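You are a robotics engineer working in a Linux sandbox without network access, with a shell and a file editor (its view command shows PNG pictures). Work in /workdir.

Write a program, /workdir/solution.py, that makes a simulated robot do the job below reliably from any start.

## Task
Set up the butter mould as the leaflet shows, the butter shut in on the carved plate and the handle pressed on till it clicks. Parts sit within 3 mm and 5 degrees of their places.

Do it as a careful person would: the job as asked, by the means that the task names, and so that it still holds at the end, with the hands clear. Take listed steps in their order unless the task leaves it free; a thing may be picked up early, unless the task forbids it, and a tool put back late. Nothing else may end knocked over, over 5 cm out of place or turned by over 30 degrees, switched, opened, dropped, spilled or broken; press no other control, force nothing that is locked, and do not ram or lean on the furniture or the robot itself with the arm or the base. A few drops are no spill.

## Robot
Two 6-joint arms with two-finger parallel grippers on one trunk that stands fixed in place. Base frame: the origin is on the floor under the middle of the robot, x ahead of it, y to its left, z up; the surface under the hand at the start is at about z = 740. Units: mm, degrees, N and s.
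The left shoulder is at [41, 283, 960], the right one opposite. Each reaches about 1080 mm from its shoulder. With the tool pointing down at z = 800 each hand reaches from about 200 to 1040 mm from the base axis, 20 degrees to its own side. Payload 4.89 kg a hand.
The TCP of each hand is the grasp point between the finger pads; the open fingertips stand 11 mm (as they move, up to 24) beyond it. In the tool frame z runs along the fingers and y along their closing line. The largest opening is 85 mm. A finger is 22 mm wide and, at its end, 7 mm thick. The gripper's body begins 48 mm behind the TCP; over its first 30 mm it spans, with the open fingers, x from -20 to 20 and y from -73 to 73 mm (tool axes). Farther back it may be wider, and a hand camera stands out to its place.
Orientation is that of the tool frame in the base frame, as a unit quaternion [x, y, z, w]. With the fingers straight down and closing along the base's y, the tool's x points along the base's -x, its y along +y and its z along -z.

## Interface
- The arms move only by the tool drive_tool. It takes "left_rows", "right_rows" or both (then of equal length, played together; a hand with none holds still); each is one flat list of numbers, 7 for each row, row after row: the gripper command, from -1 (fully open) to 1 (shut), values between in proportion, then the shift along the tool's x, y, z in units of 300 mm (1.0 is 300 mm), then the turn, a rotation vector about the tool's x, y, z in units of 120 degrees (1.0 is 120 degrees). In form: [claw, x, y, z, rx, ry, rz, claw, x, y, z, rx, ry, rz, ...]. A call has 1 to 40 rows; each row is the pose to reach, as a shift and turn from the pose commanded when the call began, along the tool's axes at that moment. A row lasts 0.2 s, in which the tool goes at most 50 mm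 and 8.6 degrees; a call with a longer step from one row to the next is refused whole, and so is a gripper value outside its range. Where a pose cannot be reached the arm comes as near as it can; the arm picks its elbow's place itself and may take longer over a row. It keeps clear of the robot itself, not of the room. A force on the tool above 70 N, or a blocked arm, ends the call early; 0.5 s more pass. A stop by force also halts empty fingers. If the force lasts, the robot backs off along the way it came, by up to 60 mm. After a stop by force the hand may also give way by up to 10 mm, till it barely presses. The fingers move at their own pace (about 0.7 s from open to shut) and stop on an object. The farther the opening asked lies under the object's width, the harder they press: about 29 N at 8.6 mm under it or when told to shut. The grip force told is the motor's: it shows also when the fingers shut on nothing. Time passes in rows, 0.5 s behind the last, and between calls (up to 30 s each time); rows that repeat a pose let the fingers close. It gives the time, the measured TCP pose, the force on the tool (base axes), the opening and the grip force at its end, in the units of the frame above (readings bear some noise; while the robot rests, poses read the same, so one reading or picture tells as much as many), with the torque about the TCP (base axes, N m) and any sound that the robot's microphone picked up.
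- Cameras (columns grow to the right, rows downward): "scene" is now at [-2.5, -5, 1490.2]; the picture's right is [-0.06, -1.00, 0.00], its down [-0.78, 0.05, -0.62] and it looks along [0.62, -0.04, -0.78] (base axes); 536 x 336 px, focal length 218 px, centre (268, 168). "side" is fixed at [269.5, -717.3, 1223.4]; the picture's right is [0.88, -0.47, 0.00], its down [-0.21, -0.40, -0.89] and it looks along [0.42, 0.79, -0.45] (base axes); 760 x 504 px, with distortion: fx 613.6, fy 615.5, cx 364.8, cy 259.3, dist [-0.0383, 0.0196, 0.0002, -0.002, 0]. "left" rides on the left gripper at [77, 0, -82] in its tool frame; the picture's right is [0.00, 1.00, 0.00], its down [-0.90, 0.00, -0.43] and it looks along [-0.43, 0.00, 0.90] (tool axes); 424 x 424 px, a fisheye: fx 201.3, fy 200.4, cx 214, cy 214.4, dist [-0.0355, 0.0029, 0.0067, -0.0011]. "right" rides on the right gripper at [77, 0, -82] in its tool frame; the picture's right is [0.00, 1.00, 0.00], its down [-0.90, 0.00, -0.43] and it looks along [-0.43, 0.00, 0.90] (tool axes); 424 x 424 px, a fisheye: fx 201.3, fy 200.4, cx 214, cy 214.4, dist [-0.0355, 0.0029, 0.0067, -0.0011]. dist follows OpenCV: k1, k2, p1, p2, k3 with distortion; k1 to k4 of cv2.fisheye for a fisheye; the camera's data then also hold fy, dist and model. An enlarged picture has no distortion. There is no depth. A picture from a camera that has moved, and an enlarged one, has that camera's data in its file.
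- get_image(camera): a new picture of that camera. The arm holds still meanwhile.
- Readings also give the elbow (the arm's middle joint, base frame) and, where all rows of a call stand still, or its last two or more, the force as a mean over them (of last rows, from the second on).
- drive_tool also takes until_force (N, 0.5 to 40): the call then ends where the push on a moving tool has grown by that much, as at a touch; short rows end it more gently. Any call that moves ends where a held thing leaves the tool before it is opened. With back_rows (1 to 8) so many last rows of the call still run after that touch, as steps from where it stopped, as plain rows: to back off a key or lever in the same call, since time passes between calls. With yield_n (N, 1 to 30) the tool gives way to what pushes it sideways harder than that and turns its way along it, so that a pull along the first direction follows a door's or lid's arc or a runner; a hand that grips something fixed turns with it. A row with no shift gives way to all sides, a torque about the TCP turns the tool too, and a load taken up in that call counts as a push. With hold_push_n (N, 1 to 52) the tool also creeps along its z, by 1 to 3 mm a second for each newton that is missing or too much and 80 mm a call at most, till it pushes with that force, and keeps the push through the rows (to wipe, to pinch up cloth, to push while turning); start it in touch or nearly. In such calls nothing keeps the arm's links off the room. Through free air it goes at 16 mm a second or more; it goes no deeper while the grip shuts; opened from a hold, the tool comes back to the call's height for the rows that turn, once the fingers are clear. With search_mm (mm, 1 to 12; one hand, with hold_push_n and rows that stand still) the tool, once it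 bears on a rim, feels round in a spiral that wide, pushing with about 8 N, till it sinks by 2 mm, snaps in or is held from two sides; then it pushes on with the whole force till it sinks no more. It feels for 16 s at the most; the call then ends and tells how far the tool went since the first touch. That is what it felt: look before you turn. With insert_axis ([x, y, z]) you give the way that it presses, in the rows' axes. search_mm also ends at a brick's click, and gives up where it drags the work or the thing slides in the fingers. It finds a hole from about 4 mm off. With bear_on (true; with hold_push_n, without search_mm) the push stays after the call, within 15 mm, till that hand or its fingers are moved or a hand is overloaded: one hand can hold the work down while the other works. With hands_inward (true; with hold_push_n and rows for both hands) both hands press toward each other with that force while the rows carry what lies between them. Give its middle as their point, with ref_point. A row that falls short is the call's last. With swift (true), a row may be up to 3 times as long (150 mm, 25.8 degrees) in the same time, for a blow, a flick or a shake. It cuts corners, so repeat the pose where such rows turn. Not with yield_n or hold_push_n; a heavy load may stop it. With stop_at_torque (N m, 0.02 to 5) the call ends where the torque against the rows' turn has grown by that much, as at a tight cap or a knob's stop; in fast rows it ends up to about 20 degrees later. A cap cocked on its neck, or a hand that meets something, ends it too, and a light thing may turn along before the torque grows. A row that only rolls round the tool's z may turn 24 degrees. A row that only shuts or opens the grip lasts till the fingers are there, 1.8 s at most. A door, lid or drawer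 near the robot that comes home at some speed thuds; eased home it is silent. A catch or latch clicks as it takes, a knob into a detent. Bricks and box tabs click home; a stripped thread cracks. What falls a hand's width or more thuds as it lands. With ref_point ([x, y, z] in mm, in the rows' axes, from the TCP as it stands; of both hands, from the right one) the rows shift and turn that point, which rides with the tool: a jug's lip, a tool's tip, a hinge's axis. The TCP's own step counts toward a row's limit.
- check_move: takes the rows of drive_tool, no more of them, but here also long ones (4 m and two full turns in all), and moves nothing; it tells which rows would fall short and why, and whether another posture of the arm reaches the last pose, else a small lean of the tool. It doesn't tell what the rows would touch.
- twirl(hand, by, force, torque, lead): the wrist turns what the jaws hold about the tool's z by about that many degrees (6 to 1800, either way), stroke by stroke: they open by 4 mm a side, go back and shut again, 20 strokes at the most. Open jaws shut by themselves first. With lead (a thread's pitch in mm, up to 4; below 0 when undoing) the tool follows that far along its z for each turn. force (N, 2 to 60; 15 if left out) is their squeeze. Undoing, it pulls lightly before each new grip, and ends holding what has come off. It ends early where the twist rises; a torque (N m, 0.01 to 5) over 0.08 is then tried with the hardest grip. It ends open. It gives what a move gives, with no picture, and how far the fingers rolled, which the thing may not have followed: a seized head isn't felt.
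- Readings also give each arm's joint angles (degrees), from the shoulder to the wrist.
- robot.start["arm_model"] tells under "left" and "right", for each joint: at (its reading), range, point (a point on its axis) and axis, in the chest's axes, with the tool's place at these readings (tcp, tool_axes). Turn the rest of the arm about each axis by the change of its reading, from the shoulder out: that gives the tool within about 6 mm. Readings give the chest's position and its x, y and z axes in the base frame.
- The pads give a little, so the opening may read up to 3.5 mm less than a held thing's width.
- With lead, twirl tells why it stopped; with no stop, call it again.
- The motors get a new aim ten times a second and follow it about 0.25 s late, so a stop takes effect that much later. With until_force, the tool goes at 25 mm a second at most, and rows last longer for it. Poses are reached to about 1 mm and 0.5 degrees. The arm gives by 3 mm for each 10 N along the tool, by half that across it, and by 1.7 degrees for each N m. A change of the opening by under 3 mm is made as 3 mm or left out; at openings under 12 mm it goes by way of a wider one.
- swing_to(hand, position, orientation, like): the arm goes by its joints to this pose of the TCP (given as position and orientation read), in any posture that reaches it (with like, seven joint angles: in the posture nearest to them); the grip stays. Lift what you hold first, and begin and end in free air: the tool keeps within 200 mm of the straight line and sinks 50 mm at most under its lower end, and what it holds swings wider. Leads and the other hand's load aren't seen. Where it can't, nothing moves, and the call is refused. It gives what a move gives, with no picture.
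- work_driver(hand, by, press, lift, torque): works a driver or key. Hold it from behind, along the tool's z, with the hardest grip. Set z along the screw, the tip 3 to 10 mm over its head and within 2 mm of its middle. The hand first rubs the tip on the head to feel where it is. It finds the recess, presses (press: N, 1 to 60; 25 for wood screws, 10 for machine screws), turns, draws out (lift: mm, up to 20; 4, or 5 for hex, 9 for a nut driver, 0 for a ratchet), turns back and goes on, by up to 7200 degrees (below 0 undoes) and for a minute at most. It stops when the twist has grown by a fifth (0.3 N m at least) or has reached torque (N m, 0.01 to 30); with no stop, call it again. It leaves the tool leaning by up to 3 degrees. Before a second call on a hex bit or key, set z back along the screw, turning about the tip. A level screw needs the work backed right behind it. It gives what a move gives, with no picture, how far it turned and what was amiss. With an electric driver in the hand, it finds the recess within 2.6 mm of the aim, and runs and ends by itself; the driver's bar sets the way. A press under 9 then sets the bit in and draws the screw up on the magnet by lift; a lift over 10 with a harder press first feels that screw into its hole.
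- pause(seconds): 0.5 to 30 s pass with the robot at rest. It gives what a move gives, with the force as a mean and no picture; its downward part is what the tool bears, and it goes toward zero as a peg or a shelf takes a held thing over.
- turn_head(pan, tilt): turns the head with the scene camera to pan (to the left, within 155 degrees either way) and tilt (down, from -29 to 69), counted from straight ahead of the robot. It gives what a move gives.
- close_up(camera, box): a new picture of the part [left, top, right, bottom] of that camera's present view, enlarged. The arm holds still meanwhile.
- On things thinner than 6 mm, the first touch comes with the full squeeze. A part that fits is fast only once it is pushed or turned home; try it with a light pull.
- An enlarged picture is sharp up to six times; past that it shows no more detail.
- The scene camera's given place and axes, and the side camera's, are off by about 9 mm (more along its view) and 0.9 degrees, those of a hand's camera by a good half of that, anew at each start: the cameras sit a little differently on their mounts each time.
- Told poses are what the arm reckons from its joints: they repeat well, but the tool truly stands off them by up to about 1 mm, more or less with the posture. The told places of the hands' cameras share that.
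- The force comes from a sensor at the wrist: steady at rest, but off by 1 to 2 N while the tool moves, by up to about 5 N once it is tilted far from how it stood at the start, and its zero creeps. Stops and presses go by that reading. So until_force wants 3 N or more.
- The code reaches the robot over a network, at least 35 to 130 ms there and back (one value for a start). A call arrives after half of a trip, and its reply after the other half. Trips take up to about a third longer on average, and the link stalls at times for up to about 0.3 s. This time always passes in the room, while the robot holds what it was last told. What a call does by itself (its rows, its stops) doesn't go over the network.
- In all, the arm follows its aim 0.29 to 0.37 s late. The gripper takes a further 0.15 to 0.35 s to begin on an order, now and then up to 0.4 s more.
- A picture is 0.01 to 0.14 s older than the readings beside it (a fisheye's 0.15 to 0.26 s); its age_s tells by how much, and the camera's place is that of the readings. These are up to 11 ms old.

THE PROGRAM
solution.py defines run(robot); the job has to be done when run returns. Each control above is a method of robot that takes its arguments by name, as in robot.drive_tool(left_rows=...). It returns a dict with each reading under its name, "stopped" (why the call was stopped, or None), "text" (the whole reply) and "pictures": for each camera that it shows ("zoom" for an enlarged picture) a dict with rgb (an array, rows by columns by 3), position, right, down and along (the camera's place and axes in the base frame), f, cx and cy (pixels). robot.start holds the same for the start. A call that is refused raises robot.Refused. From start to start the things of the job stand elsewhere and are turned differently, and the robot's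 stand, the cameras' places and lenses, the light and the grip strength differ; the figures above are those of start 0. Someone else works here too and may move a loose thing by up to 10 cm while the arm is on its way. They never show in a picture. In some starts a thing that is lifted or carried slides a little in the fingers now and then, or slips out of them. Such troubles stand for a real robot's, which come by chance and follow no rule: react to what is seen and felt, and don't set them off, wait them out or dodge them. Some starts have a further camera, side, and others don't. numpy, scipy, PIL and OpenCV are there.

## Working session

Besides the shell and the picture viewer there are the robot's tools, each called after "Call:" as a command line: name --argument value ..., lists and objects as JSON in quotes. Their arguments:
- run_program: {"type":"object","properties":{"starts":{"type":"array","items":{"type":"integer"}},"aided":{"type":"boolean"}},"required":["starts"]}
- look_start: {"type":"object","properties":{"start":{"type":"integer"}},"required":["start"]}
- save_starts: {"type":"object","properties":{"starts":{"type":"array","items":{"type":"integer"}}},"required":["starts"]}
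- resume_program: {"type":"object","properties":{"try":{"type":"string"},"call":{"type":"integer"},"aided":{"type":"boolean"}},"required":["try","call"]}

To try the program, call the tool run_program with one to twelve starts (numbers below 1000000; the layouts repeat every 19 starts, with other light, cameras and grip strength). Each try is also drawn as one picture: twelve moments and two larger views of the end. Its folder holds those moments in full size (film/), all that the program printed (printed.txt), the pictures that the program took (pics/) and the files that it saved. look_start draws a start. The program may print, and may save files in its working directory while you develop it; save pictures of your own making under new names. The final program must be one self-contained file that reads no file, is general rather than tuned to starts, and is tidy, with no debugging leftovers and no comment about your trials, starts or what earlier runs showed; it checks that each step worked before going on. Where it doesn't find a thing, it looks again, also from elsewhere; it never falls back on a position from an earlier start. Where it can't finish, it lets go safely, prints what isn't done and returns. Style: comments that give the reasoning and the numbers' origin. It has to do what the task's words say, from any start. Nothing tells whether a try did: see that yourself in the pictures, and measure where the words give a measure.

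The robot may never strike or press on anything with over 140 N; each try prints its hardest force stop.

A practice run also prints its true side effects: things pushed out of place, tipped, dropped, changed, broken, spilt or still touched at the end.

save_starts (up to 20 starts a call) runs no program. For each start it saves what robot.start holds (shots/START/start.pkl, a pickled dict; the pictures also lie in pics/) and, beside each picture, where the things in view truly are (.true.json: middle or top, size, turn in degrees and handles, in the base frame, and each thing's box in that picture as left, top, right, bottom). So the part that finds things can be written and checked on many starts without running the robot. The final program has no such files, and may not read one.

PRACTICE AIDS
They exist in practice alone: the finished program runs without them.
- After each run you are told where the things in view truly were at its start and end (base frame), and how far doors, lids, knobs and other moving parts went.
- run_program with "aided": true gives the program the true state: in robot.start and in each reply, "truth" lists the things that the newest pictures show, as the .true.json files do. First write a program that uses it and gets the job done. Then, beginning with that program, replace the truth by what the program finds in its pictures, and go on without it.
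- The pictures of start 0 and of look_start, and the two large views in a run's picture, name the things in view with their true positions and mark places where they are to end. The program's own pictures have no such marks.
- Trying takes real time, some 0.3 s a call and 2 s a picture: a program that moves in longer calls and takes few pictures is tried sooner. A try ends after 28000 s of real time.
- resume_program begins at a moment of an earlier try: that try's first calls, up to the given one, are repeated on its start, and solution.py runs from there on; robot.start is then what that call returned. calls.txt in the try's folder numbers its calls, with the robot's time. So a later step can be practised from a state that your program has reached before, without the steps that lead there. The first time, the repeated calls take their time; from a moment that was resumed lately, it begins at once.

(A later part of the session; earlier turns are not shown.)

```bash
cd /workdir && cat src/d_hand.py src/e_plan.py
```

```text
# ---------------------------------------------------------------- one hand

APPROACH = 50       # mm back along the fingers before and after a grip; the deepest grip is 22
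RELEASE = 14        # mm by which the fingers open to let go


class Trouble(Exception):
    """A step that did not work."""


class Arm:
    """The arm's kinematics, to tell beforehand whether a pose can be held with room to spare."""

    def __init__(self, start, name):
        model = start["arm_model"][name]
        chest = pose(start["chest position"], np.array(start["chest axes"]).T)
        used = np.linalg.norm(model["axis"], axis=1) > 0.5
        self.axes = unit(np.array(model["axis"])[used] @ chest[:3, :3].T)
        self.points = apply(chest, model["point"])[used]
        self.tool = chest @ pose(model["tcp"], Rotation.from_matrix(np.array(model["tool_axes"]).T).as_matrix())
        self.at, self.limits = np.array(model["at"])[used], np.array(model["range"])[used]
        self.known = {}

    def forward(self, angles):
        """The tool's pose, and each joint's point and axis."""
        T, points, axes = np.eye(4), [], []
        turns = Rotation.from_rotvec(self.axes * np.radians(angles - self.at)[:, None]).as_matrix()
        for point, axis, R in zip(self.points, self.axes, turns):
            points.append(apply(T, point))
            axes.append(T[:3, :3] @ axis)
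            T = T @ pose(point - R @ point, R)
        return T @ self.tool, np.array(points), np.array(axes)

    def solve(self, goal):
        """Joint angles for the goal in the posture of the start, or None."""
        angles = self.at
        for target in line(self.tool, goal, 150, 30) + [goal] * 6:
            T, points, axes = self.forward(angles)
            error = np.r_[(target - T)[:3, 3] / 300, untwist(target @ inv(T))[3:]]
            J = np.c_[np.cross(axes, T[:3, 3] - points) / 300, axes].T
            angles = angles + np.degrees(np.linalg.solve(J.T @ J + 1e-3 * np.eye(6), J.T @ error))
        return angles if np.linalg.norm(error) < 0.005 else None

    def knuckles(self, goal):
        """Middles of the wrist's housings with the tool at the goal; None if that is out of easy reach."""
        key = tuple(np.round(np.r_[goal[:3, 3] / 6, goal[:3, 1] * 20, goal[:3, 2] * 20]))
            self.known[key], angles = None, self.solve(goal)
            # 12 degrees short of a straight elbow leave 6 mm of reach to spare.
            if (angles is not None and 25 < angles[4] < 155
                    and (angles > self.limits[:, 0] + 12).all() and (angles < self.limits[:, 1] - 12).all()):
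                T, points, axes = self.forward(angles)
                wrist = points[4] + axes[4] * ((points[5] - points[4]) @ axes[4])
                self.known[key] = np.array([0.25 * points[2] + 0.75 * points[3], points[3], points[4], wrist])


class Hand:
    """One arm with its gripper and camera."""

    def __init__(self, robot, name):
        self.robot, self.name = robot, name
        self.side = 1 if name == "left" else -1
        self.arm = Arm(robot.start, name)
        # The part in the fingers, its pose in the tool's frame, and its width between the pads.
        self.load, self.held, self.width = None, None, 0
        self.read(robot.start)
        self.aim, self.asked, self.at_rest = self.pose, 85, True
        self.lens = robot.start["pictures"][name]
        self.told_mount = inv(self.pose) @ pose(self.lens["position"], camera_axes(self.lens))
        self.mount, self.white, self.slab = self.told_mount, None, None

    def read(self, reply):
        def get(key):
            return np.array(reply[f"{self.name}_{key}"], float)

        self.reply = reply
        self.pose = pose(get("position"), Rotation.from_quat(get("orientation")).as_matrix())
        self.gap, self.squeeze = float(get("finger_gap")), float(get("finger_force"))
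        if reply.get("stopped"):
            self.aim = self.pose
        if self.load:
            self.load.T = self.pose @ self.held
            if not self.holds():
                part, self.load = self.load, None
                raise Trouble(f"the {part.kind.name} slipped out of the fingers")

    def holds(self):
        """Whether the part is between the fingers; with pads that give, the gap reads up to 3.5 mm under its width."""
        return self.gap > self.width - 4.5 and self.squeeze > 0.7

    def rows(self, poses):
        """The rows for these poses; they count from the pose last commanded."""
        claw = np.clip(1 - 2 * self.asked / 85, -1, 1)
        steps = [untwist(inv(self.aim) @ T) for T in poses]
        return [float(v) for x in steps for v in (claw, *x[:3] / 300, *np.degrees(x[3:]) / 120)]

    def drive(self, poses, **options):
        """Runs through the poses; tells whether something stopped the hand on the way."""
        self.at_rest = False
        while poses:
            # A call takes 40 rows, and a rotation vector is only of use well under half a turn.
            count = next((i for i, T in enumerate(poses[:40]) if apart(self.aim, T)[1] > 150), 40)
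            batch, poses = poses[:count], poses[count:]
            reply = self.robot.drive_tool(**{f"{self.name}_rows": self.rows(batch)}, **options)
            self.aim = batch[-1]
            self.read(reply)
            if reply["stopped"]:
                return True
        return False

    def can_follow(self, *goals):
        """Asks the robot, which also knows where its own body and its other arm are."""
        poses = [T for a, b in zip((self.aim, *goals), goals) for T in line(a, b, 300, 50)]
        return "fall short" not in self.robot.check_move(**{f"{self.name}_rows": self.rows(poses)})["text"]

    def go(self, *goals, step=45.0, rest=True):
        """A move through free air; with rest, the arm stands still enough for a picture at its end."""
        for retries in range(3, -1, -1):
            # The repeat of each goal keeps the arm from cutting the corner.
            legs = [line(a, b, step) + [b] for a, b in zip((self.aim, *goals), goals)]
            if not self.drive([T for leg in legs for T in leg] + [goals[-1]] * (2 if rest else 0)):
                break
            # The robot also reports a loss when the thing only shifts in the fingers.
            if not retries or "left the tool" not in self.reply["stopped"]:
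                raise Trouble(f"the {self.name} hand was stopped on its way")
            goals = goals[np.argmin([min(sum(apart(self.pose, T)) for T in leg) for leg in legs]):]
        distance, degrees = apart(self.pose, self.aim)
        if distance > 12 or degrees > 5:
            raise Trouble(f"the {self.name} hand could not get to its place")
        if rest:
            # The arm ignores up to 1 mm of its aim; more than that is an error left by a stop.
            self.aim = self.aim @ twist(untwist(inv(self.aim) @ self.pose) * (1 if distance > 1 else 0.5))
            self.at_rest = True

    def feel(self, *goals, newtons, step=3.0):
        """Goes by the goals till it meets this force; tells whether it was stopped."""
        return self.drive([T for a, b in zip((self.aim, *goals), goals) for T in line(a, b, step, 1.5) + [b]],
                          until_force=newtons)

    def grip(self, gap):
        self.asked = gap
        # The first finger to touch may nudge the thing, which the robot takes for losing it.
        for _ in range(3):
            if not self.drive([self.aim]):
                break

    def grip_softly(self, span):
        """Butter pushes back with 1.4 N a mm and dents from 7 N on; 2.6 mm under its width hold it well.

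        The fingers move in steps of 3 mm or more, so the last step is kept longer than that."""
        last = self.width - 2.6
        for gap in (span + 2, *np.arange(span - 2.6, last + 3, -3.2), last):
            self.grip(gap)
            if self.squeeze > 2.2:
                break

    def let_go(self):
        self.load = None
        self.grip(min(85, self.gap + RELEASE))
        self.go(backed(self.aim, APPROACH), step=20, rest=False)

    def settle(self):
        """Lets the arm come to rest, as a picture is up to 0.26 s older than its readings."""
        if not self.at_rest:
            self.read(self.robot.pause(seconds=0.5))
            self.at_rest = True

    def view(self, points, mount=None):
        """An enlarged picture that takes in these points."""
        self.settle()
        mount = self.mount if mount is None else mount
        pixels = project(self.lens, self.pose @ mount, points)
        # Past 60 degrees off the axis an undistorted picture is stretched beyond use.
        size = np.array(self.lens["rgb"].shape[1::-1])
        low = np.clip(pixels.min(0), 0.1 * size, 0.8 * size)
        high = np.clip(pixels.max(0), low + 0.1 * size, 0.9 * size)
        picture = self.robot.close_up(camera=self.name, box=[int(v) for v in (*low, *high)])["pictures"]["zoom"]
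        # The camera's axes are told ten times finer than the tool's.
        tool = pose(self.pose[:3, 3], camera_axes(picture) @ self.told_mount[:3, :3].T)
        self.pose = tool
        return View(picture, tool @ mount, [(gripper(round(self.gap), False), tool)], self.white)


# ---------------------------------------------------------------- planning

LIFT = 30           # mm straight up after a grip, which clears the racks
HOVER = 22          # mm over the first possible touch, in case the part has slid down in the fingers
CLEARANCE = 1.5     # mm between the fingers and what is not to be gripped; the arm is true to about 1
SLACK = 6           # mm that a part may be let go higher than planned, if it sits deeper in the fingers


class Room:
    """The (shape, pose) things that a hand and its load have to keep clear of."""

    def __init__(self, things):
        self.things = things
        self.clouds = [apply(T, shape.points) for shape, T in things]
        self.bounds = [(cloud.min(0) - (6, 6, 200), cloud.max(0) + 6) for cloud in self.clouds]

    def touches(self, shape, T, margin):
        """Convex solids overlap only where an edge of one runs through the other."""
        cloud = apply(T, shape.points)
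        low, high = cloud.min(0) - margin, cloud.max(0) + margin
        for thing, theirs, (a, b) in zip(self.things, self.clouds, self.bounds):
            if (a < high).all() and (b > low).all():
                mine = cloud[((cloud > a - margin) & (cloud < b + margin)).all(1)]
                theirs = theirs[((theirs > low) & (theirs < high)).all(1)]
                if (depth_in([thing], mine) > -margin).any() or (depth_in([(shape, T)], theirs) > -margin).any():
                    return True
        return False

    def admits(self, hand, T):
        """Whether the arm reaches the pose with its wrist (62 mm about each housing) in free air."""
        knuckles = hand.arm.knuckles(T)
        return knuckles is not None and depth_in(self.things, knuckles).max() < -62 - 10

    def route(self, hand, goal):
        """Waypoints to the goal, as low as is safe, since what slips out should not fall far."""
        fingers = gripper(round(max(hand.gap, hand.asked)))

        def free(a, b):
            poses = [T for T in line(a, b, 15, 6) if min(apart(T, end)[0] for end in (hand.aim, goal)) > 20]
            return not any(self.touches(fingers, T, 10)
                           or hand.load and self.touches(hand.load.kind.shape, T @ hand.held, 14) for T in poses)

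        def aloft(T, z, inward):
            """Over T; nearer to the shoulder where the arm is too short for that."""
            way = unit((hand.arm.points[1] - T[:3, 3]) * (1, 1, 0))
            tries = (moved(T, (z - T[2, 3]) * Z + d * way) for d in range(inward, 200, 10))
            return next((U for U in tries if hand.arm.knuckles(U) is not None), T)

        if not hand.load and free(hand.aim, goal):
            return [goal]
        # If the hand is closer to something than the margins allow, straight up is still the best way out.
        for first, rise, inward in itertools.product((0, 1), range(0, 260, 20), (0, 60)):
            z = max(hand.aim[2, 3], goal[2, 3]) + rise
            way = [hand.aim, aloft(hand.aim, z, inward), aloft(goal, z, inward), goal]
            if all(free(a, b) for a, b in zip(way[first:], way[first + 1:])):
                return way[1:]
        raise Trouble(f"the {hand.name} hand has no clear way")


@cache
def grasps(kind, grip):
    """The ways to hold a part by one pair of faces: tool poses in its frame, and a cost for a poor hold."""
    shape, (axis, width, middle) = kind.shape, grip
    axis = np.eye(3)["xyz".index(axis)]
    plane, span = np.array([X, np.cross(X, axis)]), np.arange(-150, 151)
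    faces = [depth_in([(shape, np.eye(4))], grid(span, span) @ plane + (middle + side * (width / 2 - 1.2)) * axis) > 0
             for side in (-1, 1)]
    faces = np.logical_and(*faces).reshape(len(span), -1)
    # Each point stands for 5.5 mm2. The last row stays free: in a deeper grip the palm hides a wall's far end.
    pad = grid(np.linspace(-9.6, 9.6, 8), [0], np.arange(-1, -24, -2.0))
    tools, costs = [], []
    for degrees in range(0, 360, 6):
        x = turn(axis, degrees) @ X
        R = np.c_[x, axis, np.cross(x, axis)]
        across, _, deep = np.abs(shape.points @ R).max(0)
        tips = grid(np.arange(-(across // 9), across // 9 + 1) * 9, [middle],
                    np.arange(-(deep // 2), deep // 2 + 1) * 2) @ R.T
        cells = np.round((tips[:, None] + pad @ R.T) @ plane.T).astype(int) - span[0]
        touch = faces[cells[..., 0], cells[..., 1]]
        good = (touch.sum(1) > 10) & ~touch[:, pad[:, 2] < -22].any(1)
        tips, touch = tips[good], touch[good]
        contact = touch @ pad / touch.sum(1)[:, None]
        # A hold far from the centre of mass lets the part turn between the pads.
        lever = np.linalg.norm(np.cross(tips + contact @ R.T - shape.core.mean(0), axis), axis=1)
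        cost = 2 * np.exp(-5.5 * touch.sum(1) / 200) + (lever / (15 if kind.soft else 50)) ** 2 + contact[:, 2] / 200
        for flip in (np.eye(3), turn(Z, 180)):
            tools += [pose(tip - tip_reach(width) * R[:, 2], R @ flip) for tip in tips]
            costs += list(cost)
    return np.array(tools), np.array(costs)


def steps_to_upright(kind, up):
    """How many times a part with this side up has to be set down before it stands as in the mould.

    The fingers can't span its length, so it is only ever turned about y or z, a quarter at a time."""
    if (abs(up[2]) if kind.soft else up[2]) > 0.75:
        return 0
    return 1 if (up[2] > -0.5 if kind.round else abs(up[0]) > 0.75) else 2


def resting_side(kind, up):
    """The side that comes up when a part held with this side up is let go on a flat top."""
    return max((rest @ R for rest in kind.rests for R in kind.likenesses), key=lambda side: side @ up)


@dataclass
class Transfer:
    """One pick and place: to the seat, or else to a free spot, to turn the part over or fetch it nearer."""
    hand: Hand
    to_seat: bool
    pick: np.ndarray     # the tool's pose
    held: np.ndarray     # the part's pose in the tool's frame
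    up: np.ndarray       # the side of the part that is to end up on top
    roll: float          # degrees by which the pads meet the part askew
    width: float         # of the part between the pads, once they lie flat on it
    span: float          # of the part along the closing line, as it lies
    opening: int


class Planner:
    """Finds the cheapest transfers that take a part at pose T to its seat, or a step toward that."""

    def __init__(self, kind, T, seat, room, spots):
        self.kind, self.T, self.seat, self.room, self.spots = kind, T, seat, room, spots

    def aims(self, up):
        """(to the seat or not, the side to end on top, the cost of the steps still to come)."""
        kind, steps = self.kind, steps_to_upright(self.kind, up)
        sides = [Z, resting_side(kind, X), resting_side(kind, -X)] + ([] if kind.round else [-Z])
        return ([(True, side, 0) for side in ([Z, -Z] if kind.soft else [Z])]
                + [(False, side, 2.5 + 2.5 * steps_to_upright(kind, side))
                   for side in sides if steps_to_upright(kind, side) < steps]
                + [(False, resting_side(kind, up), 3.5 + 2.5 * steps)])

    def options(self):
        """(cost, the part's pose, the tool's in its frame, width, roll, aim), the cheapest first."""
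        kind, found = self.kind, []
        variants = [(self.T @ pose(R=spin), 0, grip) for grip in kind.grips
                    for spin in (kind.likenesses if kind.round else [np.eye(3)])]
        if not kind.round:
            # At the end of the arm's reach the pads may have to meet the part askew: good for a fetch only.
            variants += [(self.T, roll, kind.grips[0]) for roll in range(-32, 33, 8) if roll]
        for T, roll, grip in variants:
            tools, poor = grasps(kind, grip)
            # Askew, one face lies lower, and its finger has to reach that much deeper.
            tools = tools @ pose((0, 0, grip[1] / 2 * np.sin(np.radians(abs(roll)))))
            tools[:, :3] = Rotation.from_rotvec(np.radians(roll) * tools[:, :3, 0]).as_matrix() @ tools[:, :3]

            def lean(up, spare):
                """The tool's lean with this side of the part up; endless where it reaches far under the part."""
                local = up @ tools[:, :3]
                lowest = local[:, 3] + (local[:, :3] @ gripper(grip[1]).hull.T).min(1)
                clear = (lowest > (kind.shape.points @ up).min() + spare) & (np.abs(local[:, 1]) < 0.6)
                return np.where(clear, np.degrees(np.arccos(np.clip(-local[:, 2], -1, 1))), np.inf)

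            picking = lean(T[2, :3], -8)
            # With the camera toward the robot the wrist is in the middle of its range.
            base = poor + abs(roll) / 10 + 0.5 * (picking / 30) ** 2 + 0.15 * tools[:, :3, 0] @ T[0, :3]
            for to_seat, up, extra in self.aims(T[2, :3])[-1 if roll else 0:]:
                placing = lean(up, CLEARANCE)
                cost = base + extra + (1.2 if to_seat else 0.2) * (placing / 30) * (placing / 30 + 0.4)
                usable = (picking < 63) & (placing < (41 if to_seat else 63))
                found += [(cost[i], T, tools[i], grip[1], roll, to_seat, up) for i in np.flatnonzero(usable)]
        return sorted(found, key=lambda option: option[0])

    def can_release(self, tool, width):
        return not any(self.room.touches(gripper(round(width) + wider), backed(tool, d), CLEARANCE)
                       for wider, d in ((RELEASE, 0), (0, 0), (RELEASE, 25), (RELEASE, APPROACH)))

    def fall(self, place, width, most):
        """How far above its place the tool has to stop for the fingers to open freely; None if too far."""
        return next((rise for rise in range(most + 1) if self.can_release(moved(place, rise * Z), width)), None)

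    def goals(self, hand, to_seat, up, held, width, start, slack=0):
        """Poses of the part in which the hand that holds it so can set it down; the handiest first."""
        kind, G = self.kind, inv(held)
        if to_seat:
            groups = [[T for T in (self.seat @ pose(R=R) for R in kind.likenesses) if T[2, :3] @ up > 0.9]]
        else:
            foot = (kind.shape.points @ up).min()
            groups = ([pose(spot - foot * Z, turn(Z, a) @ swing(up, Z)) for a in range(0, 360, 30)]
                      for spot in self.spots)
        for group in groups:
            for T in sorted(group, key=lambda T: abs(yaw_of(T @ G)) + 0.6 * abs(yaw_of(T @ G) - yaw_of(start))):
                if (self.can_release(moved(T @ G, (to_seat * kind.fall + slack) * Z), width)
                        and all(self.room.admits(hand, moved(T @ G, rise * Z))
                                for rise in (to_seat * kind.fall, to_seat * kind.entry + HOVER))):
                    yield T

    def transfers(self, hands):
        shape = self.kind.shape
        itself, fits_in_hand = Room([(shape, np.eye(4))]), {}
        for _, T, G, width, roll, to_seat, up in self.options():
            pick, span = T @ G, round(np.ptp(shape.points @ G[:3, 1])) if roll else width
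            if G.tobytes() not in fits_in_hand:
                fits_in_hand[G.tobytes()] = not itself.touches(gripper(span + 2), G, -0.5)
            if not fits_in_hand[G.tobytes()] or self.room.touches(gripper(span), pick, CLEARANCE):
                continue
            able = [hand for hand in hands
                    if all(self.room.admits(hand, U) for U in (pick, backed(pick, APPROACH), moved(pick, LIFT * Z)))]
            openings = (opening for opening in (min(85, span + 24), span + 10) if span + 10 <= opening <= 85
                        and not any(self.room.touches(gripper(opening), backed(pick, d), 1.5) for d in (0, 25, 50)))
            opening = next(openings, None) if able else None
            for hand in able if opening else ():
                if next(self.goals(hand, to_seat, up, inv(G), width, pick), None) is not None:
                    yield Transfer(hand, to_seat, pick, inv(G), up, roll, width, span, opening)
```

```bash
cd /workdir && cat src/f_job.py
```

```text
# ---------------------------------------------------------------- knowing where things are

BEARINGS = (-35, 35)        # degrees; two views this far apart fix a part's height and tilt
ALL_ROUND = (-75, 0, 75)    # for a part that may lie any way up, and half hidden
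LEVELS = 9                  # from the table up to the top of the presser


@dataclass(eq=False)
class Part:
    kind: Kind
    seat: np.ndarray             # in the slab's frame
    T: np.ndarray = None         # where it was last seen
    home: np.ndarray = None      # where it was last taken from
    missed: tuple = ()           # the tool's poses at picks that failed
    done: bool = False


def ring(centre, radius):
    return centre + radius * np.array([turn(Z, degrees) @ X for degrees in range(0, 360, 30)])


class Workplace:
    """The two hands and what is known of the things on the table."""

    def __init__(self, robot):
        self.robot = robot
        self.hands = [Hand(robot, "left"), Hand(robot, "right")]
        self.parts = [Part(kind, seat) for kind, seat in STEPS]
        self.slab, self.slab_seen, self.fixed, self.busy = None, True, {}, None

    def things(self, without=None):
        parts = [(part.kind.shape, part.T) for part in self.parts if part.T is not None and part is not without]
        return list(self.fixed.items()) + parts

    def call_out(self, hand):
        """Only one hand is over the table at a time."""
        if self.busy not in (None, hand):
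            self.park(self.busy)
        self.busy = hand

    def travel(self, hand, goal):
        self.call_out(hand)
        way = Room(self.things(hand.load)).route(hand, goal)
        hand.go(*way, step=25 if hand.load and hand.load.kind.soft else 45)

    def park(self, hand):
        """High up before its own shoulder, a hand is clear of the table and of the other arm's work."""
        self.busy = None
        self.travel(hand, pose((450, hand.side * 400, 1100), DOWN))
        self.busy = None

    def hands_for(self, point):
        """Both hands, the one on that side first; in the middle the one that is already out."""
        return sorted(self.hands, key=lambda hand: -hand.side * point[1] - 150 * (hand is self.busy))

    def look(self, centre, radius, bearings, hands=None):
        """Pictures of the ring about the centre, from above and from each of these bearings."""
        room, views = Room(self.things()), []
        for bearing in bearings:
            # 15 degrees of pitch swing the fingers out of the picture; more of it lengthens the reach.
            for rise, yaw, pitch, hand in itertools.product((0, 50, 110), (bearing, bearing / 3), (15, 30),
                                                            hands or self.hands_for(centre)):
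                R = tool_down(yaw, pitch)
                eye = centre + (140 + radius + rise) * (turn(Z, yaw) @ (-np.tan(np.radians(pitch + 13)), 0, 1))
                T = pose(eye - R @ hand.mount[:3, 3], R)
                if room.admits(hand, T) and not room.touches(gripper(85), T, 25):
                    hand.asked = 85
                    self.travel(hand, T)
                    views.append(hand.view(ring(centre, radius + 25)))
                    break
        return views

    # ---- the slab and the cameras

    def slab_guesses(self):
        """Where the slab may be by the head camera; if it isn't there, the head looks about."""
        for head in (None, (0, 55), (30, 50), (-30, 50)):
            if head:
                self.robot.turn_head(pan=head[0], tilt=head[1])
            picture = self.robot.get_image(camera="scene")["pictures"]["scene"]
            view = View(picture, pose(picture["position"], camera_axes(picture)))
            # The table is at about 740, and the slab lies on a board of 12 mm.
            yield next(candidates([view], MARBLE_SLAB, (), np.array([650, 0, 752]), 450, tilt=0))

    def find_slab(self):
        """Finds the slab, and by it how each hand's camera sits on its mount and what it takes for white."""
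        for guess in self.slab_guesses():
            slab = self.spot_slab(guess)
            if slab is not None:
                self.furnish(slab)
                if all(self.calibrate(hand) for hand in sorted(self.hands, key=lambda h: h is not self.busy)):
                    return
        raise Trouble("the slab was not found")

    def spot_slab(self, guess):
        """The slab's rough pose by its white, if it is within 110 mm of the guess."""
        views = [view.only(WHITE) for view in self.look(guess[:3, 3], 160, (0,))]
        if not views:
            return None
        rough = next(candidates(views, MARBLE_SLAB, (), apply(guess, (0, 0, BOARD_Z)), 110, tilt=0))
        slab = fit(views, SLAB, rough, freedom=(10, 10, 10, 0.5, 0.5, 5), reach=25)
        if support(views, SLAB, slab, within=3) < 0.5:
            return None
        yaw = np.degrees(np.arctan(slab[1, 0] / slab[0, 0]))
        return pose((*slab[:2, 3], guess[2, 3]), turn(Z, yaw))

    def calibrate(self, hand):
        """Three yaws part the camera's shift from its tilt. Over the slab, its flanks can't mislead the fit."""
        views = []
        for yaw, pitch, height in ((75 * hand.side, -25, 190), (0, 12, 160), (-75 * hand.side, 12, 180)):
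            R = tool_down(yaw, pitch)
            eye = self.slab[:3, 3] + (-30, -40 * np.sin(np.radians(yaw)), height)
            self.travel(hand, pose(eye - R @ hand.told_mount[:3, 3], R))
            views.append(hand.view(SLAB.around(self.slab, 20), hand.told_mount))
        error, slab = fit_mount(views, self.slab)
        if support(views, SLAB, slab) < 0.8:
            return False
        marble = apply(slab, grid((-50, 50), np.arange(-80, 81, 4), (0,)))
        hand.white = np.median(np.vstack([sample(view.rgb, view.pixels(marble)[None])[0] for view in views]), 0)
        hand.mount, hand.slab = hand.told_mount @ error, slab
        self.furnish(slab)
        return True

    def furnish(self, slab):
        """The slab and the room that is to be kept free about it, till board and leaflet have been seen."""
        self.slab = slab
        self.fixed = {shape: slab @ pose(place) for shape, place in (
            (SLAB, (0, 0, 0)), (TABLE, (0, 0, TABLE_Z)), (BOARD, (50, 0, TABLE_Z)),
            (LEAFLET, (270, 0, TABLE_Z)), (COUNTER, (370, -628, TABLE_Z)))}

    def sight_slab(self, hand, views, others):
        """Each posture has its own error of about 1 mm, so a part is set against the slab in the same pictures."""
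        others = [thing for thing in others if thing[0] is not SLAB]
        slab = fit(views, SLAB, hand.slab, others, freedom=(3, 3, 0.5, 0.05, 0.05, 1), reach=4)
        self.slab_seen = support(views, SLAB, slab, others) > 0.4
        if not self.slab_seen:
            raise Trouble("the slab is not where it was")
        self.shift_slab(slab)

    def shift_slab(self, slab):
        for part in self.parts:
            if part.done:
                part.T = slab @ inv(self.slab) @ part.T
        self.slab = self.fixed[SLAB] = slab

    def follow_slab(self):
        """Finds the slab again after it has been moved. Walls on it may hide much of its white."""
        views = self.look(self.slab[:3, 3], 190, ALL_ROUND)
        others = [thing for thing in self.things() if thing[0] in (TABLE, BOARD)]
        rough = next(candidates(views, MARBLE_SLAB, (), apply(self.slab, (0, 0, BOARD_Z)), 130, tilt=0))
        rough = rough if rough[:3, 0] @ self.slab[:3, 0] > 0 else rough @ pose(R=turn(Z, 180))
        slab = fit(views, SLAB, rough, others, freedom=(9, 9, 0.5, 0.05, 0.05, 5), reach=6)
        if support(views, SLAB, slab, others) > 0.4:
            shift = slab @ inv(self.busy.slab)
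            for hand in self.hands:
                hand.slab = shift @ hand.slab
            self.shift_slab(slab)

    # ---- the parts

    def survey(self, bearings):
        """Pictures of the table's four quarters, each by the hand on its side."""
        views = []
        for hand in sorted(self.hands, key=lambda hand: hand is not self.busy):
            for x, order in ((-150, 1), (100, -1)):
                views += self.look(apply(self.slab, (x, hand.side * 150, BOARD_Z)), 165, bearings[::order], [hand])
        return views

    def place_fixture(self, views, shape, reach, yaws):
        """Finds the board or the leaflet within this reach of where it is expected."""
        _, T = max((slide(views, shape, self.fixed[shape] @ pose(R=turn(Z, yaw)), (), (X, Y), reach, 5)
                    for yaw in yaws), key=lambda pair: pair[0])
        T = fit(views, shape, T, freedom=(9, 9, 0.1, 0.02, 0.02, 3), reach=6)
        if support(views, shape, T, within=2.5) > 0.35:
            self.fixed[shape] = T

    def place_leaflet(self, views):
        """Its white tells its foot from the board's far edge, and its sides from the lines printed on it."""
        self.place_fixture(views + [view.only(WHITE) for view in views], LEAFLET, 110, range(-12, 13, 3))
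        strip = grid((4, 10, 16), np.arange(-208, 209, 4)) @ ((0.7, 0, 1), Y)

        def whiteness(T):
            points = apply(T, strip)
            return sum((sample(view.tint(WHITE), view.pixels(points)[None])[0] - 0.2) @ view.shows(points)
                       for view in views)

        self.fixed[LEAFLET] = max((self.fixed[LEAFLET] @ pose(y * Y) for y in range(-120, 121, 3)), key=whiteness)

    def take_stock(self):
        """Where everything is, roughly; the parts are looked at closely when their turn comes."""
        views = self.survey(BEARINGS)
        self.place_fixture(views, BOARD, 60, (-3, 0, 3))
        self.place_leaflet(views)
        self.fixed.update({rack: self.fixed[BOARD] @ T for rack, T in RACKS.items()})
        walls = [part for part in self.parts if part.kind in (LONG_SIDE, SHORT_END)]
        for part, slot in zip(walls, SLOTS):
            part.T = self.fixed[BOARD] @ slot
        for part in self.parts:
            if part not in walls:
                # Astride the board's edge a part tilts by up to 30 degrees. Any other way up is left to find().
                others, foot = self.things(part), apply(self.slab, (0, 0, TABLE_Z))
                guesses = candidates(views, part.kind, others, foot, 330, levels=2, tilt=35)
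                part.T = next(iter(locate(views, part.kind, guesses, others)), None)

    def search(self, part, views, centre, radius, known):
        """The poses in which the part may be within the radius, the likeliest first. The known ones are tried too."""
        if not views:
            return []
        others, foot = self.things(part), np.r_[centre[:2], self.slab[2, 3] + TABLE_Z]
        guesses = itertools.chain(known, candidates(views, part.kind, others, foot, radius, LEVELS))
        return locate(views, part.kind, guesses, others)

    def inspect(self, part, rough, bearings):
        """Looks closely at where the part should be; tells whether it is there."""
        kind, others = part.kind, self.things(part)
        part.T = rough
        views = self.look(rough[:3, 3], np.linalg.norm(kind.shape.points, axis=1).max(), bearings)
        part.T = None
        T = fit(views, kind.shape, slide(views, kind.shape, rough, others, (X, Y), 6)[1], others, reach=3)
        if certainty(views, kind, T, others) < 1.1 or sticks_in(kind.shape, T, others):
            T = next(iter(self.search(part, views, rough[:3, 3], 25, [rough, T])), None)
        if T is None or certainty(views, kind, T, others) < 0.85:
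            return False
        if kind.round:
            # Its spin can't be seen; the grips count on a level y axis.
            y = unit(np.cross(Z + 1e-3 * X, T[:3, 2]))
            T = pose(T[:3, 3], np.c_[np.cross(y, T[:3, 2]), y, T[:3, 2]])
        part.T = T
        if np.linalg.norm((T - self.slab)[:2, 3]) < 70:
            self.sight_slab(self.busy, views, self.things())
        return True

    def find(self, part):
        """Looks at the part closely. If it is not where it was: around there, then over the whole table."""
        last, shape = part.T, part.kind.shape
        if last is not None and would_rest(shape, last, self.things(part)) and self.inspect(part, last, BEARINGS):
            return True
        part.T = None
        known = [T for T in (last, part.home, self.slab @ part.seat) if T is not None]
        for near in (True, False)[last is None:]:
            centre = np.r_[(last if near else self.slab)[:2, 3], self.slab[2, 3] + BOARD_Z]
            views = self.look(centre, 150, ALL_ROUND) if near else self.survey(ALL_ROUND)
            for rough in self.search(part, views, centre, 150 if near else 330, known)[:2]:
                if self.inspect(part, rough, ALL_ROUND):
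                    return True
        print(f"The {part.kind.name} was not found.")
        return False

    def free_spots(self, part):
        """Level places with room for the hand about them, the roomiest and nearest first."""
        spots = apply(self.slab, grid(np.arange(-260, 150, 30), np.arange(-230, 231, 30), (BOARD_Z - 1,)))
        outside = (np.abs(apply(inv(self.fixed[BOARD]), spots)[:, :2]) - (150, 300)).max(1)
        spots[:, 2] += np.where(outside < 0, 1, 1 + TABLE_Z - BOARD_Z)
        others = [apply(T, shape.points) for shape, T in self.things(part) if shape not in (TABLE, BOARD)]
        room = cKDTree(np.vstack(others)[:, :2]).query(spots[:, :2])[0]
        room = np.minimum(room, np.abs(outside) + 30)
        # At 600 mm from the robot the hand can lean every way.
        cost = (np.maximum(130 - room, 0) * 4 + np.abs(np.linalg.norm(spots[:, :2], axis=1) - 600)
                + 0.3 * np.linalg.norm(spots - part.T[:3, 3], axis=1))
        return [spots[i] for i in np.argsort(cost) if room[i] > 80][:8]
```

```bash
cd /workdir && cat src/g_work.py; cat devrun.py build.py load.py chk.py t13.py ed.py draw.py
```

```text
# ---------------------------------------------------------------- the job

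# A long side has half a mm of play lengthwise. If one corner catches the groove's end, it turns in the fingers
# and jams. So it dips the other corner in first, slides that to its end of the groove, and only then comes level.
CORNER = pose((-75, 0, -34))
DIP = [CORNER @ pose((along, 0, up), turn(Y, -tilt)) @ inv(CORNER)
       for along, up, tilt in ((4, 15, 4), (4, 5, 4), (-2, 5, 4), (-2, 5, 0), (0, 4, 0))]


class Job(Workplace):
    """Puts the parts in their seats, in the leaflet's order."""

    clicked = False

    def seat_of(self, part):
        """In the base frame. The presser has 1 mm of play, and the handle has to follow it."""
        if part.kind is PRESSER_HANDLE:
            presser = self.parts[self.parts.index(part) - 1]
            return moved(self.slab @ part.seat, (presser.T - self.slab @ presser.seat)[:3, 3] * (1, 1, 0))
        return self.slab @ part.seat

    def in_seat(self, part, higher=0.0):
        """Within the task's 3 mm and 5 degrees; the pictures tell this to about 0.5 mm."""
        seat = self.slab @ part.seat
        x, y, z = (part.T - seat)[:3, 3]
        return np.hypot(x, y) < 3 and -3 < z < 3 + higher and part.kind.degrees(part.T, seat) < 5

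    def planner(self, part):
        return Planner(part.kind, part.T, self.seat_of(part), Room(self.things(part)), self.free_spots(part))

    def plan(self, part):
        transfers = (transfer for transfer in self.planner(part).transfers(self.hands_for(part.T[:3, 3]))
                     if all(sum(apart(transfer.pick, T)) > 15 for T in part.missed))
        for transfer in itertools.islice(transfers, 40):
            self.call_out(transfer.hand)
            if transfer.hand.can_follow(backed(transfer.pick, APPROACH), transfer.pick):
                return transfer
        raise Trouble(f"there is no way to take the {part.kind.name}")

    # ---- taking

    def pick_up(self, part, transfer):
        hand, kind, others = transfer.hand, part.kind, self.things(part)
        hand.asked, part.T = transfer.opening, transfer.pick @ transfer.held
        self.travel(hand, backed(transfer.pick, APPROACH))
        # The last look is by the hand that grips, and shows whether the part has been moved meanwhile.
        views = [hand.view(kind.shape.around(part.T, 10))]
        T = fit(views, kind.shape, part.T, others, (2, 2, 1, 1, 1, 0.01 if kind.round else 1.5), 4, np.eye(3))
        if certainty(views, kind, T, others) < 0.85:
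            raise Trouble(f"the {kind.name} is no longer where it was")
        part.T, part.home, pick = T, T, T @ inv(transfer.held)
        part.missed += (transfer.pick,)
        if hand.feel(backed(pick, APPROACH - 8), pick, newtons=8, step=5):
            if apart(hand.pose, pick)[0] > 3:
                raise Trouble(f"the fingers met something on their way to the {kind.name}")
            hand.go(backed(hand.aim, 3), rest=False)
        hand.width = transfer.width
        if kind.soft:
            hand.grip_softly(transfer.span)
        else:
            hand.grip(0)
        if not hand.holds() or hand.gap > transfer.span + 3:
            raise Trouble(f"the fingers did not close on the {kind.name} as they should")
        hand.load, hand.held, part.missed = part, transfer.held, ()
        hand.go(moved(hand.aim, LIFT * Z), step=12)
        self.sight_load(hand, transfer.roll)

    def sight_load(self, hand, roll=0):
        """Finds how the part sits in the fingers. Between the pads it can only slide and turn in their plane,
        unless they met it askew by this roll, which their squeeze may have undone."""
        part = hand.load
        shape, others = part.kind.shape, self.things(part)
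        if part.kind.soft and abs(hand.gap - 45) < 4:
            shape = butter(hand.gap)         # it is as narrow as the fingers squeeze it
        views = [hand.view(shape.around(hand.pose @ hand.held, 15))]
        tool, (place, R) = hand.pose, (hand.held[:3, 3], hand.held[:3, :3])
        starts = (tool @ pose(R=turn(Y, pitch)) @ pose(place, turn(X, share * roll) @ R)
                  for pitch in (0, -4, 4, -8, 8, -13, 13, -19, 19) for share in ((0, 0.5, 1) if roll else (0,)))
        slid = sorted((slide(views, shape, T, others, tool[:3, [0, 2]].T, 14) for T in starts), key=lambda s: -s[0])
        freedom = (5, 0.7, 5, 1, 6, 1) if abs(R[1]).max() > 0.997 and not roll else (5, 3, 5, 8, 6, 3)
        fits = [fit(views, shape, T, others, freedom, 3, tool[:3, :3])
                for T in (tool @ hand.held, *(T for _, T in slid[:3]))]
        # A slide is the exception, so it has to show in more edges than the pose as it was.
        T = max(fits, key=lambda T: evidence(views, shape, T, others)[1] - 0.5 * sum(apart(T, fits[0])))
        if support(views, shape, T, others) < 0.45:
            raise Trouble(f"the {part.kind.name} is not in the fingers as it was")
        part.T, hand.held = T, inv(tool) @ T

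    # ---- setting down

    def carry(self, hand, to_seat, up):
        """Takes the load to over its seat or a free spot, and gives the pose that it is to have there."""
        kind = hand.load.kind
        goal = next(self.planner(hand.load).goals(hand, to_seat, up, hand.held, hand.gap, hand.aim, SLACK), None)
        if goal is None:
            raise Trouble(f"the {kind.name} can't be set down as it is held")
        self.travel(hand, moved(goal @ inv(hand.held), (to_seat * kind.entry + HOVER) * Z))
        return goal

    def set_down(self, hand, up):
        """Sets the load on a free spot, with this side up."""
        part, goal = hand.load, self.carry(hand, False, up)
        with suppress(Trouble):
            self.sight_load(hand)
        place = goal @ inv(hand.held)
        fall = self.planner(part).fall(place, hand.gap, 3 * SLACK) or 0
        # Butter would be dented by a push that the wrist can feel, so it goes by sight alone.
        hand.feel(moved(place, (fall + (0.5 if part.kind.soft else -3)) * Z), newtons=4)
        part.T = goal
        hand.let_go()

    def insert(self, hand, up):
        """Lowers the load into its seat by sight, and tries again from just above if it stops short."""
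        part, kind = hand.load, hand.load.kind
        way_round = inv(self.seat_of(part)) @ self.carry(hand, True, up)

        def sight():
            """The tool's pose with the part in its seat."""
            self.sight_load(hand)
            self.sight_slab(hand, [hand.view(SLAB.around(self.slab, 6))], self.things())
            return self.seat_of(part) @ way_round @ inv(hand.held)

        place = sight()
        # Slots and chamfers catch a part from 2 mm off, so these nudges cover errors of twice that.
        for nudge in ((0, 0, 0), (0, 0, 0), (1.5, 1.5, 0), (-1.5, -1.5, 0), (1.5, -1.5, 0), (-1.5, 1.5, 0)):
            above = moved(place, (kind.entry + 6) * Z)
            hand.go(moved(hand.aim, max(0, above[2, 3] - hand.aim[2, 3]) * Z), above, step=15)
            place = moved(sight(), nudge)
            fall = self.planner(part).fall(place, hand.gap, kind.fall + SLACK)
            if fall is None:
                break
            way = ([place @ hand.held @ T @ inv(hand.held) for T in DIP] if kind is LONG_SIDE
                   else [moved(place, (kind.entry + 3) * Z)])
            # The butter and what goes on top of it are only laid down; the rest is pushed home.
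            hand.feel(*way, moved(place, (fall if kind.fall else -2.5) * Z),
                      newtons=4 if kind.fall or kind.round else 10)
            place = sight()
            if self.in_seat(part, higher=fall + 1.5 * kind.round):
                part.T = self.seat_of(part) @ way_round
                return hand.let_go()
        raise Trouble(f"the {kind.name} did not go into its seat")

    def recover(self):
        """After a trouble: sets down what is still held, and takes the hand back into free air."""
        hand = self.busy
        if hand is None:
            return
        with suppress(Trouble):
            if hand.load:
                hand.go(moved(hand.aim, HOVER * Z), step=15)
                self.set_down(hand, resting_side(hand.load.kind, hand.load.T[2, :3]))
                return
        with suppress(Trouble):
            if hand.load:
                hand.feel(moved(hand.aim, ((self.slab - hand.aim)[2, 3] + TABLE_Z) * Z), newtons=4)
        with suppress(Trouble):
            hand.let_go()

    # ---- the whole

    def put_in(self, part):
        """Looks, takes and sets down, till the part is seen in its seat. An overturned wall needs four rounds."""
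        part.done = False
        for _ in range(12):
            try:
                if not self.slab_seen:
                    self.follow_slab()
                if not self.find(part):
                    break
                # Before it clicks, the handle stands 1.5 mm higher on its peg.
                if self.in_seat(part, higher=1.5 * part.kind.round):
                    part.done = True
                    return
                transfer = self.plan(part)
                self.pick_up(part, transfer)
                (self.insert if transfer.to_seat else self.set_down)(transfer.hand, transfer.up)
            except Trouble as trouble:
                print(f"Looking again, as {trouble}.")
                self.recover()
        raise Trouble(f"the {part.kind.name} could not be put in its seat")

    def press(self, handle):
        """The click takes 17 N. Butter gives way to that slowly, so the press is a short one with shut fingers.

        The arm gives 3 mm for each 10 N and lags its aim, hence the depth that is asked."""
        above = pose(handle.T[:3, 3] + (21 + tip_reach(0) + 12) * Z, DOWN)
        hand = self.hands_for(above[:3, 3])[0]
        hand.asked = 0
        self.travel(hand, above)
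        for depth in (18, 21, 24):
            if not hand.feel(moved(above, -18 * Z), newtons=3, step=2):
                break
            hand.settle()
            touch = moved(above, (hand.pose - above)[2, 3] * Z)
            hand.drive([moved(touch, -depth * Z)] * 2 + [moved(touch, Z)] * 3)
            self.clicked = "snap" in hand.reply["text"]
            hand.go(above, step=15)
            if self.clicked:
                return
        raise Trouble("the handle did not click")

    def astray(self):
        """The parts that are put in and in sight, but no longer in their seats."""
        views = self.look(apply(self.slab, (0, 0, 45)), 80, BEARINGS)
        with suppress(Trouble):
            self.sight_slab(self.busy, views, self.things())
        astray = []
        for part in self.parts:
            if part.done and part.kind not in (CARVED_PLATE, BUTTER_PAT):
                shape, others = part.kind.shape, self.things(part)
                part.T = fit(views, shape, part.T, others, (2, 2, 2, 2, 2, 2), 3)
                if support(views, shape, part.T, others) < 0.4 or not self.in_seat(part):
                    astray.append(part)
        return astray

    def work(self):
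        for hand in self.hands:
            self.park(hand)
        self.find_slab()
        self.take_stock()
        for part in self.parts:
            if part.kind is BUTTER_PAT:
                # This is the last moment at which a wall can still be put right.
                for wall in self.astray():
                    self.put_in(wall)
            self.put_in(part)
        self.press(self.parts[-1])
        for part in self.astray():
            part.done = False

    def finish(self):
        """Leaves the hands empty and clear, and tells what is not done."""
        if self.busy:
            if self.busy.load:
                self.recover()
            with suppress(Trouble):
                self.park(self.busy)
        undone = [f"the {part.kind.name} is not in its seat" for part in self.parts if not part.done]
        undone += [] if self.clicked else ["the handle is not pressed on"]
        print(f"Not done: {'; '.join(undone)}." if undone else "The mould is set up and the handle has clicked.")


def run(robot):
    job = Job(robot)
    try:
        job.work()
    except (Trouble, robot.Refused) as trouble:
        print(f"Stopping, as {trouble}.")
    job.finish()
def eul(T): return np.r_[T[:3,3],Rotation.from_matrix(T[:3,:3]).as_euler('xyz',degrees=True)]
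def fmt(T): return 'None' if T is None else '['+' '.join('%.1f'%v for v in eul(T))+']'
np.set_printoptions(precision=2,suppress=True,linewidth=200)
import time, traceback
_view=Hand.view
def view(self,*a,**k):
    v=_view(self,*a,**k); self.robot.marks.append(dict(tag=self.robot.tag,call=len(self.robot.log),camera=v.camera,tool=v.hand[0][1],gap=self.gap,white=self.white,name=self.name,held=self.held,
        parts=[None if p.T is None else p.T.copy() for p in JOB[0].parts],slab=JOB[0].slab)); return v
Hand.view=view
JOB=[]; LAST={}
def _log(job,*a):
    r=job.robot
    with open('log.txt','a') as f: print('%3d %5.0f'%(len(r.log),r.clock),*a,file=f)
def _wrap(name,after=None):
    f=getattr(Job,name)
    def g(self,*a,**k):
        old=self.robot.tag; self.robot.tag=old+'/'+name; t=time.process_time(); LAST.clear() if name in('inspect','sight_load','sight_slab') else 0
        try:
            out=f(self,*a,**k)
            if after: _log(self,name,after(self,out,*a),'cpu %.0f'%(time.process_time()-t))
            return out
        except Trouble as e:
            _log(self,name,'TROUBLE',e,_last()); NT[0]+=1
            if NT[0]>LIMIT: raise Enough()
            raise
        finally: self.robot.tag=old
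    setattr(Job,name,g)
def _spy(name):
    f=globals()[name]
    def g(*a,**k):
        out=f(*a,**k); LAST[name[:3]]=round(float(out),2); return out
    globals()[name]=g
_spy('support'); _spy('colour_match')
_cm=colour_match
def colour_match(views,kind,T,others=()):
    LAST['_']=(views,kind,T,others); return _cm(views,kind,T,others)
def _last():
    d=dict(LAST)
    if '_' in d:
        views,kind,T,o=d.pop('_'); P=apply(T,kind.shape.core); c=[]
        for v in views:
            Q=P[v.shows(P,o)]
            if len(Q): c+=list(np.log(sample(blur(v.rgb.astype(np.float32),1),v.pixels(Q)[None])[0]/v.white+.01))
        if c:
            c=np.array(c); d['rgb']=' '.join('%.2f'%x for x in np.percentile(np.c_[c[:,0]-c[:,1],c[:,2]-c[:,1],c[:,1]],[15,85],axis=0).T.ravel())
    return d
class Enough(Exception): pass
NT=[0]; LIMIT=5
def _rel(j,p): 
    if p.T is None: return 'None'
    e=inv(j.slab@p.seat)@p.T
    return 'seat'+fmt(e) if np.linalg.norm(e[:2,3])<25 else fmt(p.T)
_wrap('calibrate',lambda j,o,h:f'{h.name} {o} {fmt(inv(h.told_mount)@h.mount)} slab {fmt(j.slab)} white {h.white}')
def _stock(j,o):
    j.robot.marks.append(dict(tag='state',slab=j.slab,fixed=[j.fixed[BOARD],j.fixed[LEAFLET]]))
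    return f'board {fmt(inv(j.slab)@j.fixed[BOARD])} leaflet {fmt(inv(j.slab)@j.fixed[LEAFLET])} '+' '.join(p.kind.name+fmt(p.T) for p in j.parts if p.kind not in(LONG_SIDE,SHORT_END))
_wrap('take_stock',_stock)
_wrap('inspect',lambda j,o,p,*a:f'{p.kind.name} {o} {_rel(j,p)} {_last()}')
_wrap('find'); _wrap('search',lambda j,o,p,*a:p.kind.name+' '.join(fmt(T) for T in o[:3])); _wrap('follow_slab',lambda j,o:fmt(j.slab))
_wrap('plan',lambda j,t,p:f'{t.hand.name} seat={t.to_seat} up={t.up} roll={t.roll} w={t.width} open={t.opening} lean={angle(t.pick[:3,2],-Z):.0f} yaw={yaw_of(t.pick):.0f} held={fmt(t.held)}')
_wrap('pick_up',lambda j,o,p,t:f'gap {t.hand.gap} {t.hand.squeeze} N')
_wrap('sight_load',lambda j,o,h,*a:f'held {fmt(h.held)} {_rel(j,h.load)} {_last()} F {h.reply[h.name+"_force"][2]} sq {h.squeeze}')
_wrap('sight_slab',lambda j,o,h,*a:f'{fmt(inv(h.slab)@j.slab)} {_last()}' )
_wrap('insert',lambda *a:''); _wrap('set_down',lambda *a:''); _wrap('recover',lambda *a:''); _wrap('press',lambda j,*a:j.clicked)
_wrap('astray',lambda j,o:[p.kind.name for p in o]+[_rel(j,p) for p in j.parts if p.done])
_init=Job.__init__
def init(self,robot): JOB[:]=[self]; _init(self,robot)
Job.__init__=init
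_run=run
def run(robot):
    import harness
    robot=harness.Rec(robot); robot.tag=''
    try: (globals().get('job') or _run)(robot)
    except Enough: print('ENOUGH')
    except Exception: print(traceback.format_exc())
    robot.save()
import sys,glob
extra=sys.argv[1:]
s=''.join(open(f).read() for f in sorted(glob.glob('/workdir/src/*.py')))
if extra: s+="\nimport sys; sys.path.insert(0,'/workdir')\n"+''.join(open(f).read() for f in extra)
open('/workdir/solution.py','w').write(s)
import pickle,time,glob,sys
for f in sorted(glob.glob('/workdir/src/*.py')): exec(open(f).read())
from draw import *
np.set_printoptions(precision=2,suppress=True,linewidth=200)
def eul(T): return np.r_[T[:3,3],Rotation.from_matrix(T[:3,:3]).as_euler('xyz',degrees=True)]
def rec(n): return pickle.load(open(glob.glob(f'/workdir/runs/{n}*/rec.pkl')[0],'rb'))
def mview(r,m): return View(r['log'][m['call']-1][2]['pictures']['zoom'],m['camera'],[(gripper(round(m['gap']),False),m['tool'])],m['white'])
import json
def truth(s):
    d={}
    for f in glob.glob(f'/workdir/shots/{s%19}/pics/*.true.json'):
        j=json.load(open(f)); j=j if isinstance(j,list) else j.get('things',j)
        for t in j: d[t['name']]=t
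    return d
NAMES={'carved plate':'carved plate','long side':'long mould side','short end':'short mould end','butter':'cold butter pat','presser':'mould presser','handle':'presser handle'}
def offline_job(r):
    j=Job.__new__(Job); j.parts=[Part(k,s) for k,s in STEPS]; j.busy=None
    j.furnish([m for m in r['marks'] if m['tag']=='state'][0]['slab'])
    return j
def job_at(r,call):
    j=offline_job(r); st=[m for m in r['marks'] if m['tag']=='state'][0]; j.fixed[BOARD],j.fixed[LEAFLET]=st['fixed']
    j.fixed.update({rack: j.fixed[BOARD] @ T for rack, T in RACKS.items()})
    m=[m for m in r['marks'] if m.get('call')==call][0]
    for p,T in zip(j.parts,m['parts']): p.T=T
    j.slab=j.fixed[SLAB]=m['slab']
    return j
def views_at(r,*calls): return [mview(r,m) for m in r['marks'] if m.get('call') in calls]
def fmt(T): return 'None' if T is None else '['+' '.join('%.1f'%v for v in eul(T))+']'
# chk.py run...: summary of logs
import sys,glob,re
for n in sys.argv[1:]:
    f=(glob.glob(f'/workdir/runs/{n}*/log.txt')+glob.glob(f'/workdir/runs/{n}*/printed.txt'))[0]; print('==',f)
    for l in open(f):
        l=l.rstrip()
        if re.search(r'sight_slab \[|pick_up gap|(insert|recover|set_down)  cpu|^Looking',l): continue
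        m=re.search(r"'sup': ([\d.]+)",l); c=re.search(r"'col': ([\d.]+)",l)
        if 'TROUBLE' not in l and m and float(m[1])>=0.85 and not(c and float(c[1])<0.7) and re.search(r'sight_load|inspect .* seat\[',l): continue
        print(l[:230])
# replay sight_load offline:  t13.py run call...
exec(open('load.py').read())
r=rec(sys.argv[1]); ims=[]
class H: pass
for m in r['marks']:
    if m.get('call') in map(int,sys.argv[2:]):
        j=offline_job(r); j.fixed.update({rack: j.fixed[BOARD] @ T for rack, T in RACKS.items()})
        for p,T in zip(j.parts,m['parts']): p.T=T
        h=H(); h.pose=m['tool']; h.held=m['held']; v=mview(r,m); h.view=lambda *a:v
        h.load=min((p for p in j.parts if p.T is not None),key=lambda p:apart(p.T,h.pose@h.held)[0])
        for d in ((0,0,0,0),(6,0,5,0),(-8,0,-4,10),(3,0,9,-15)):
            h.held=pose(d[:3],turn(Y,d[3]))@m['held']
            try: j.sight_load(h); print(m['call'],d,eul(h.held),evidence([v],h.load.kind.shape,h.load.T,j.things(h.load)))
            except Trouble as e: print(e)
        ims.append(overlay(v,[(h.load.kind.shape,h.load.T,j.things(h.load))]))
sheet(ims)
def sub(f,a,b):
    import glob
    f=glob.glob('/workdir/src/%s*'%f)[0] if len(f)==1 else f
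    s=open(f).read(); assert s.count(a)==1,(f,a,s.count(a)); open(f,'w').write(s.replace(a,b))
import numpy as np, cv2
from PIL import Image
def overlay(view,items,text=''):
    im=np.ascontiguousarray(view.rgb).copy()
    for shape,T,others in items:
        P,n,o=view.edges(shape,T,others)
        for (u,v),oo in zip(view.pixels(P),o):
            cv2.circle(im,(int(round(u*16)),int(round(v*16))),14,(0,255,0) if oo else (0,160,255),-1,cv2.LINE_AA,4)
    cv2.putText(im,text,(3,14),0,.45,(255,255,255),3); cv2.putText(im,text,(3,14),0,.45,(0,0,0),1)
    return im
def sheet(ims,path='/workdir/v/a.png',cols=4,size=424):
    ims=[cv2.resize(i,None,fx=size/max(i.shape[:2]),fy=size/max(i.shape[:2]),interpolation=cv2.INTER_AREA) for i in ims]
    h=max(i.shape[0] for i in ims)
    W=Image.new('RGB',(size*min(cols,len(ims)),h*((len(ims)+cols-1)//cols)))
    for i,m in enumerate(ims): W.paste(Image.fromarray(m),((i%cols)*size,(i//cols)*h))
    W.save(path)
```

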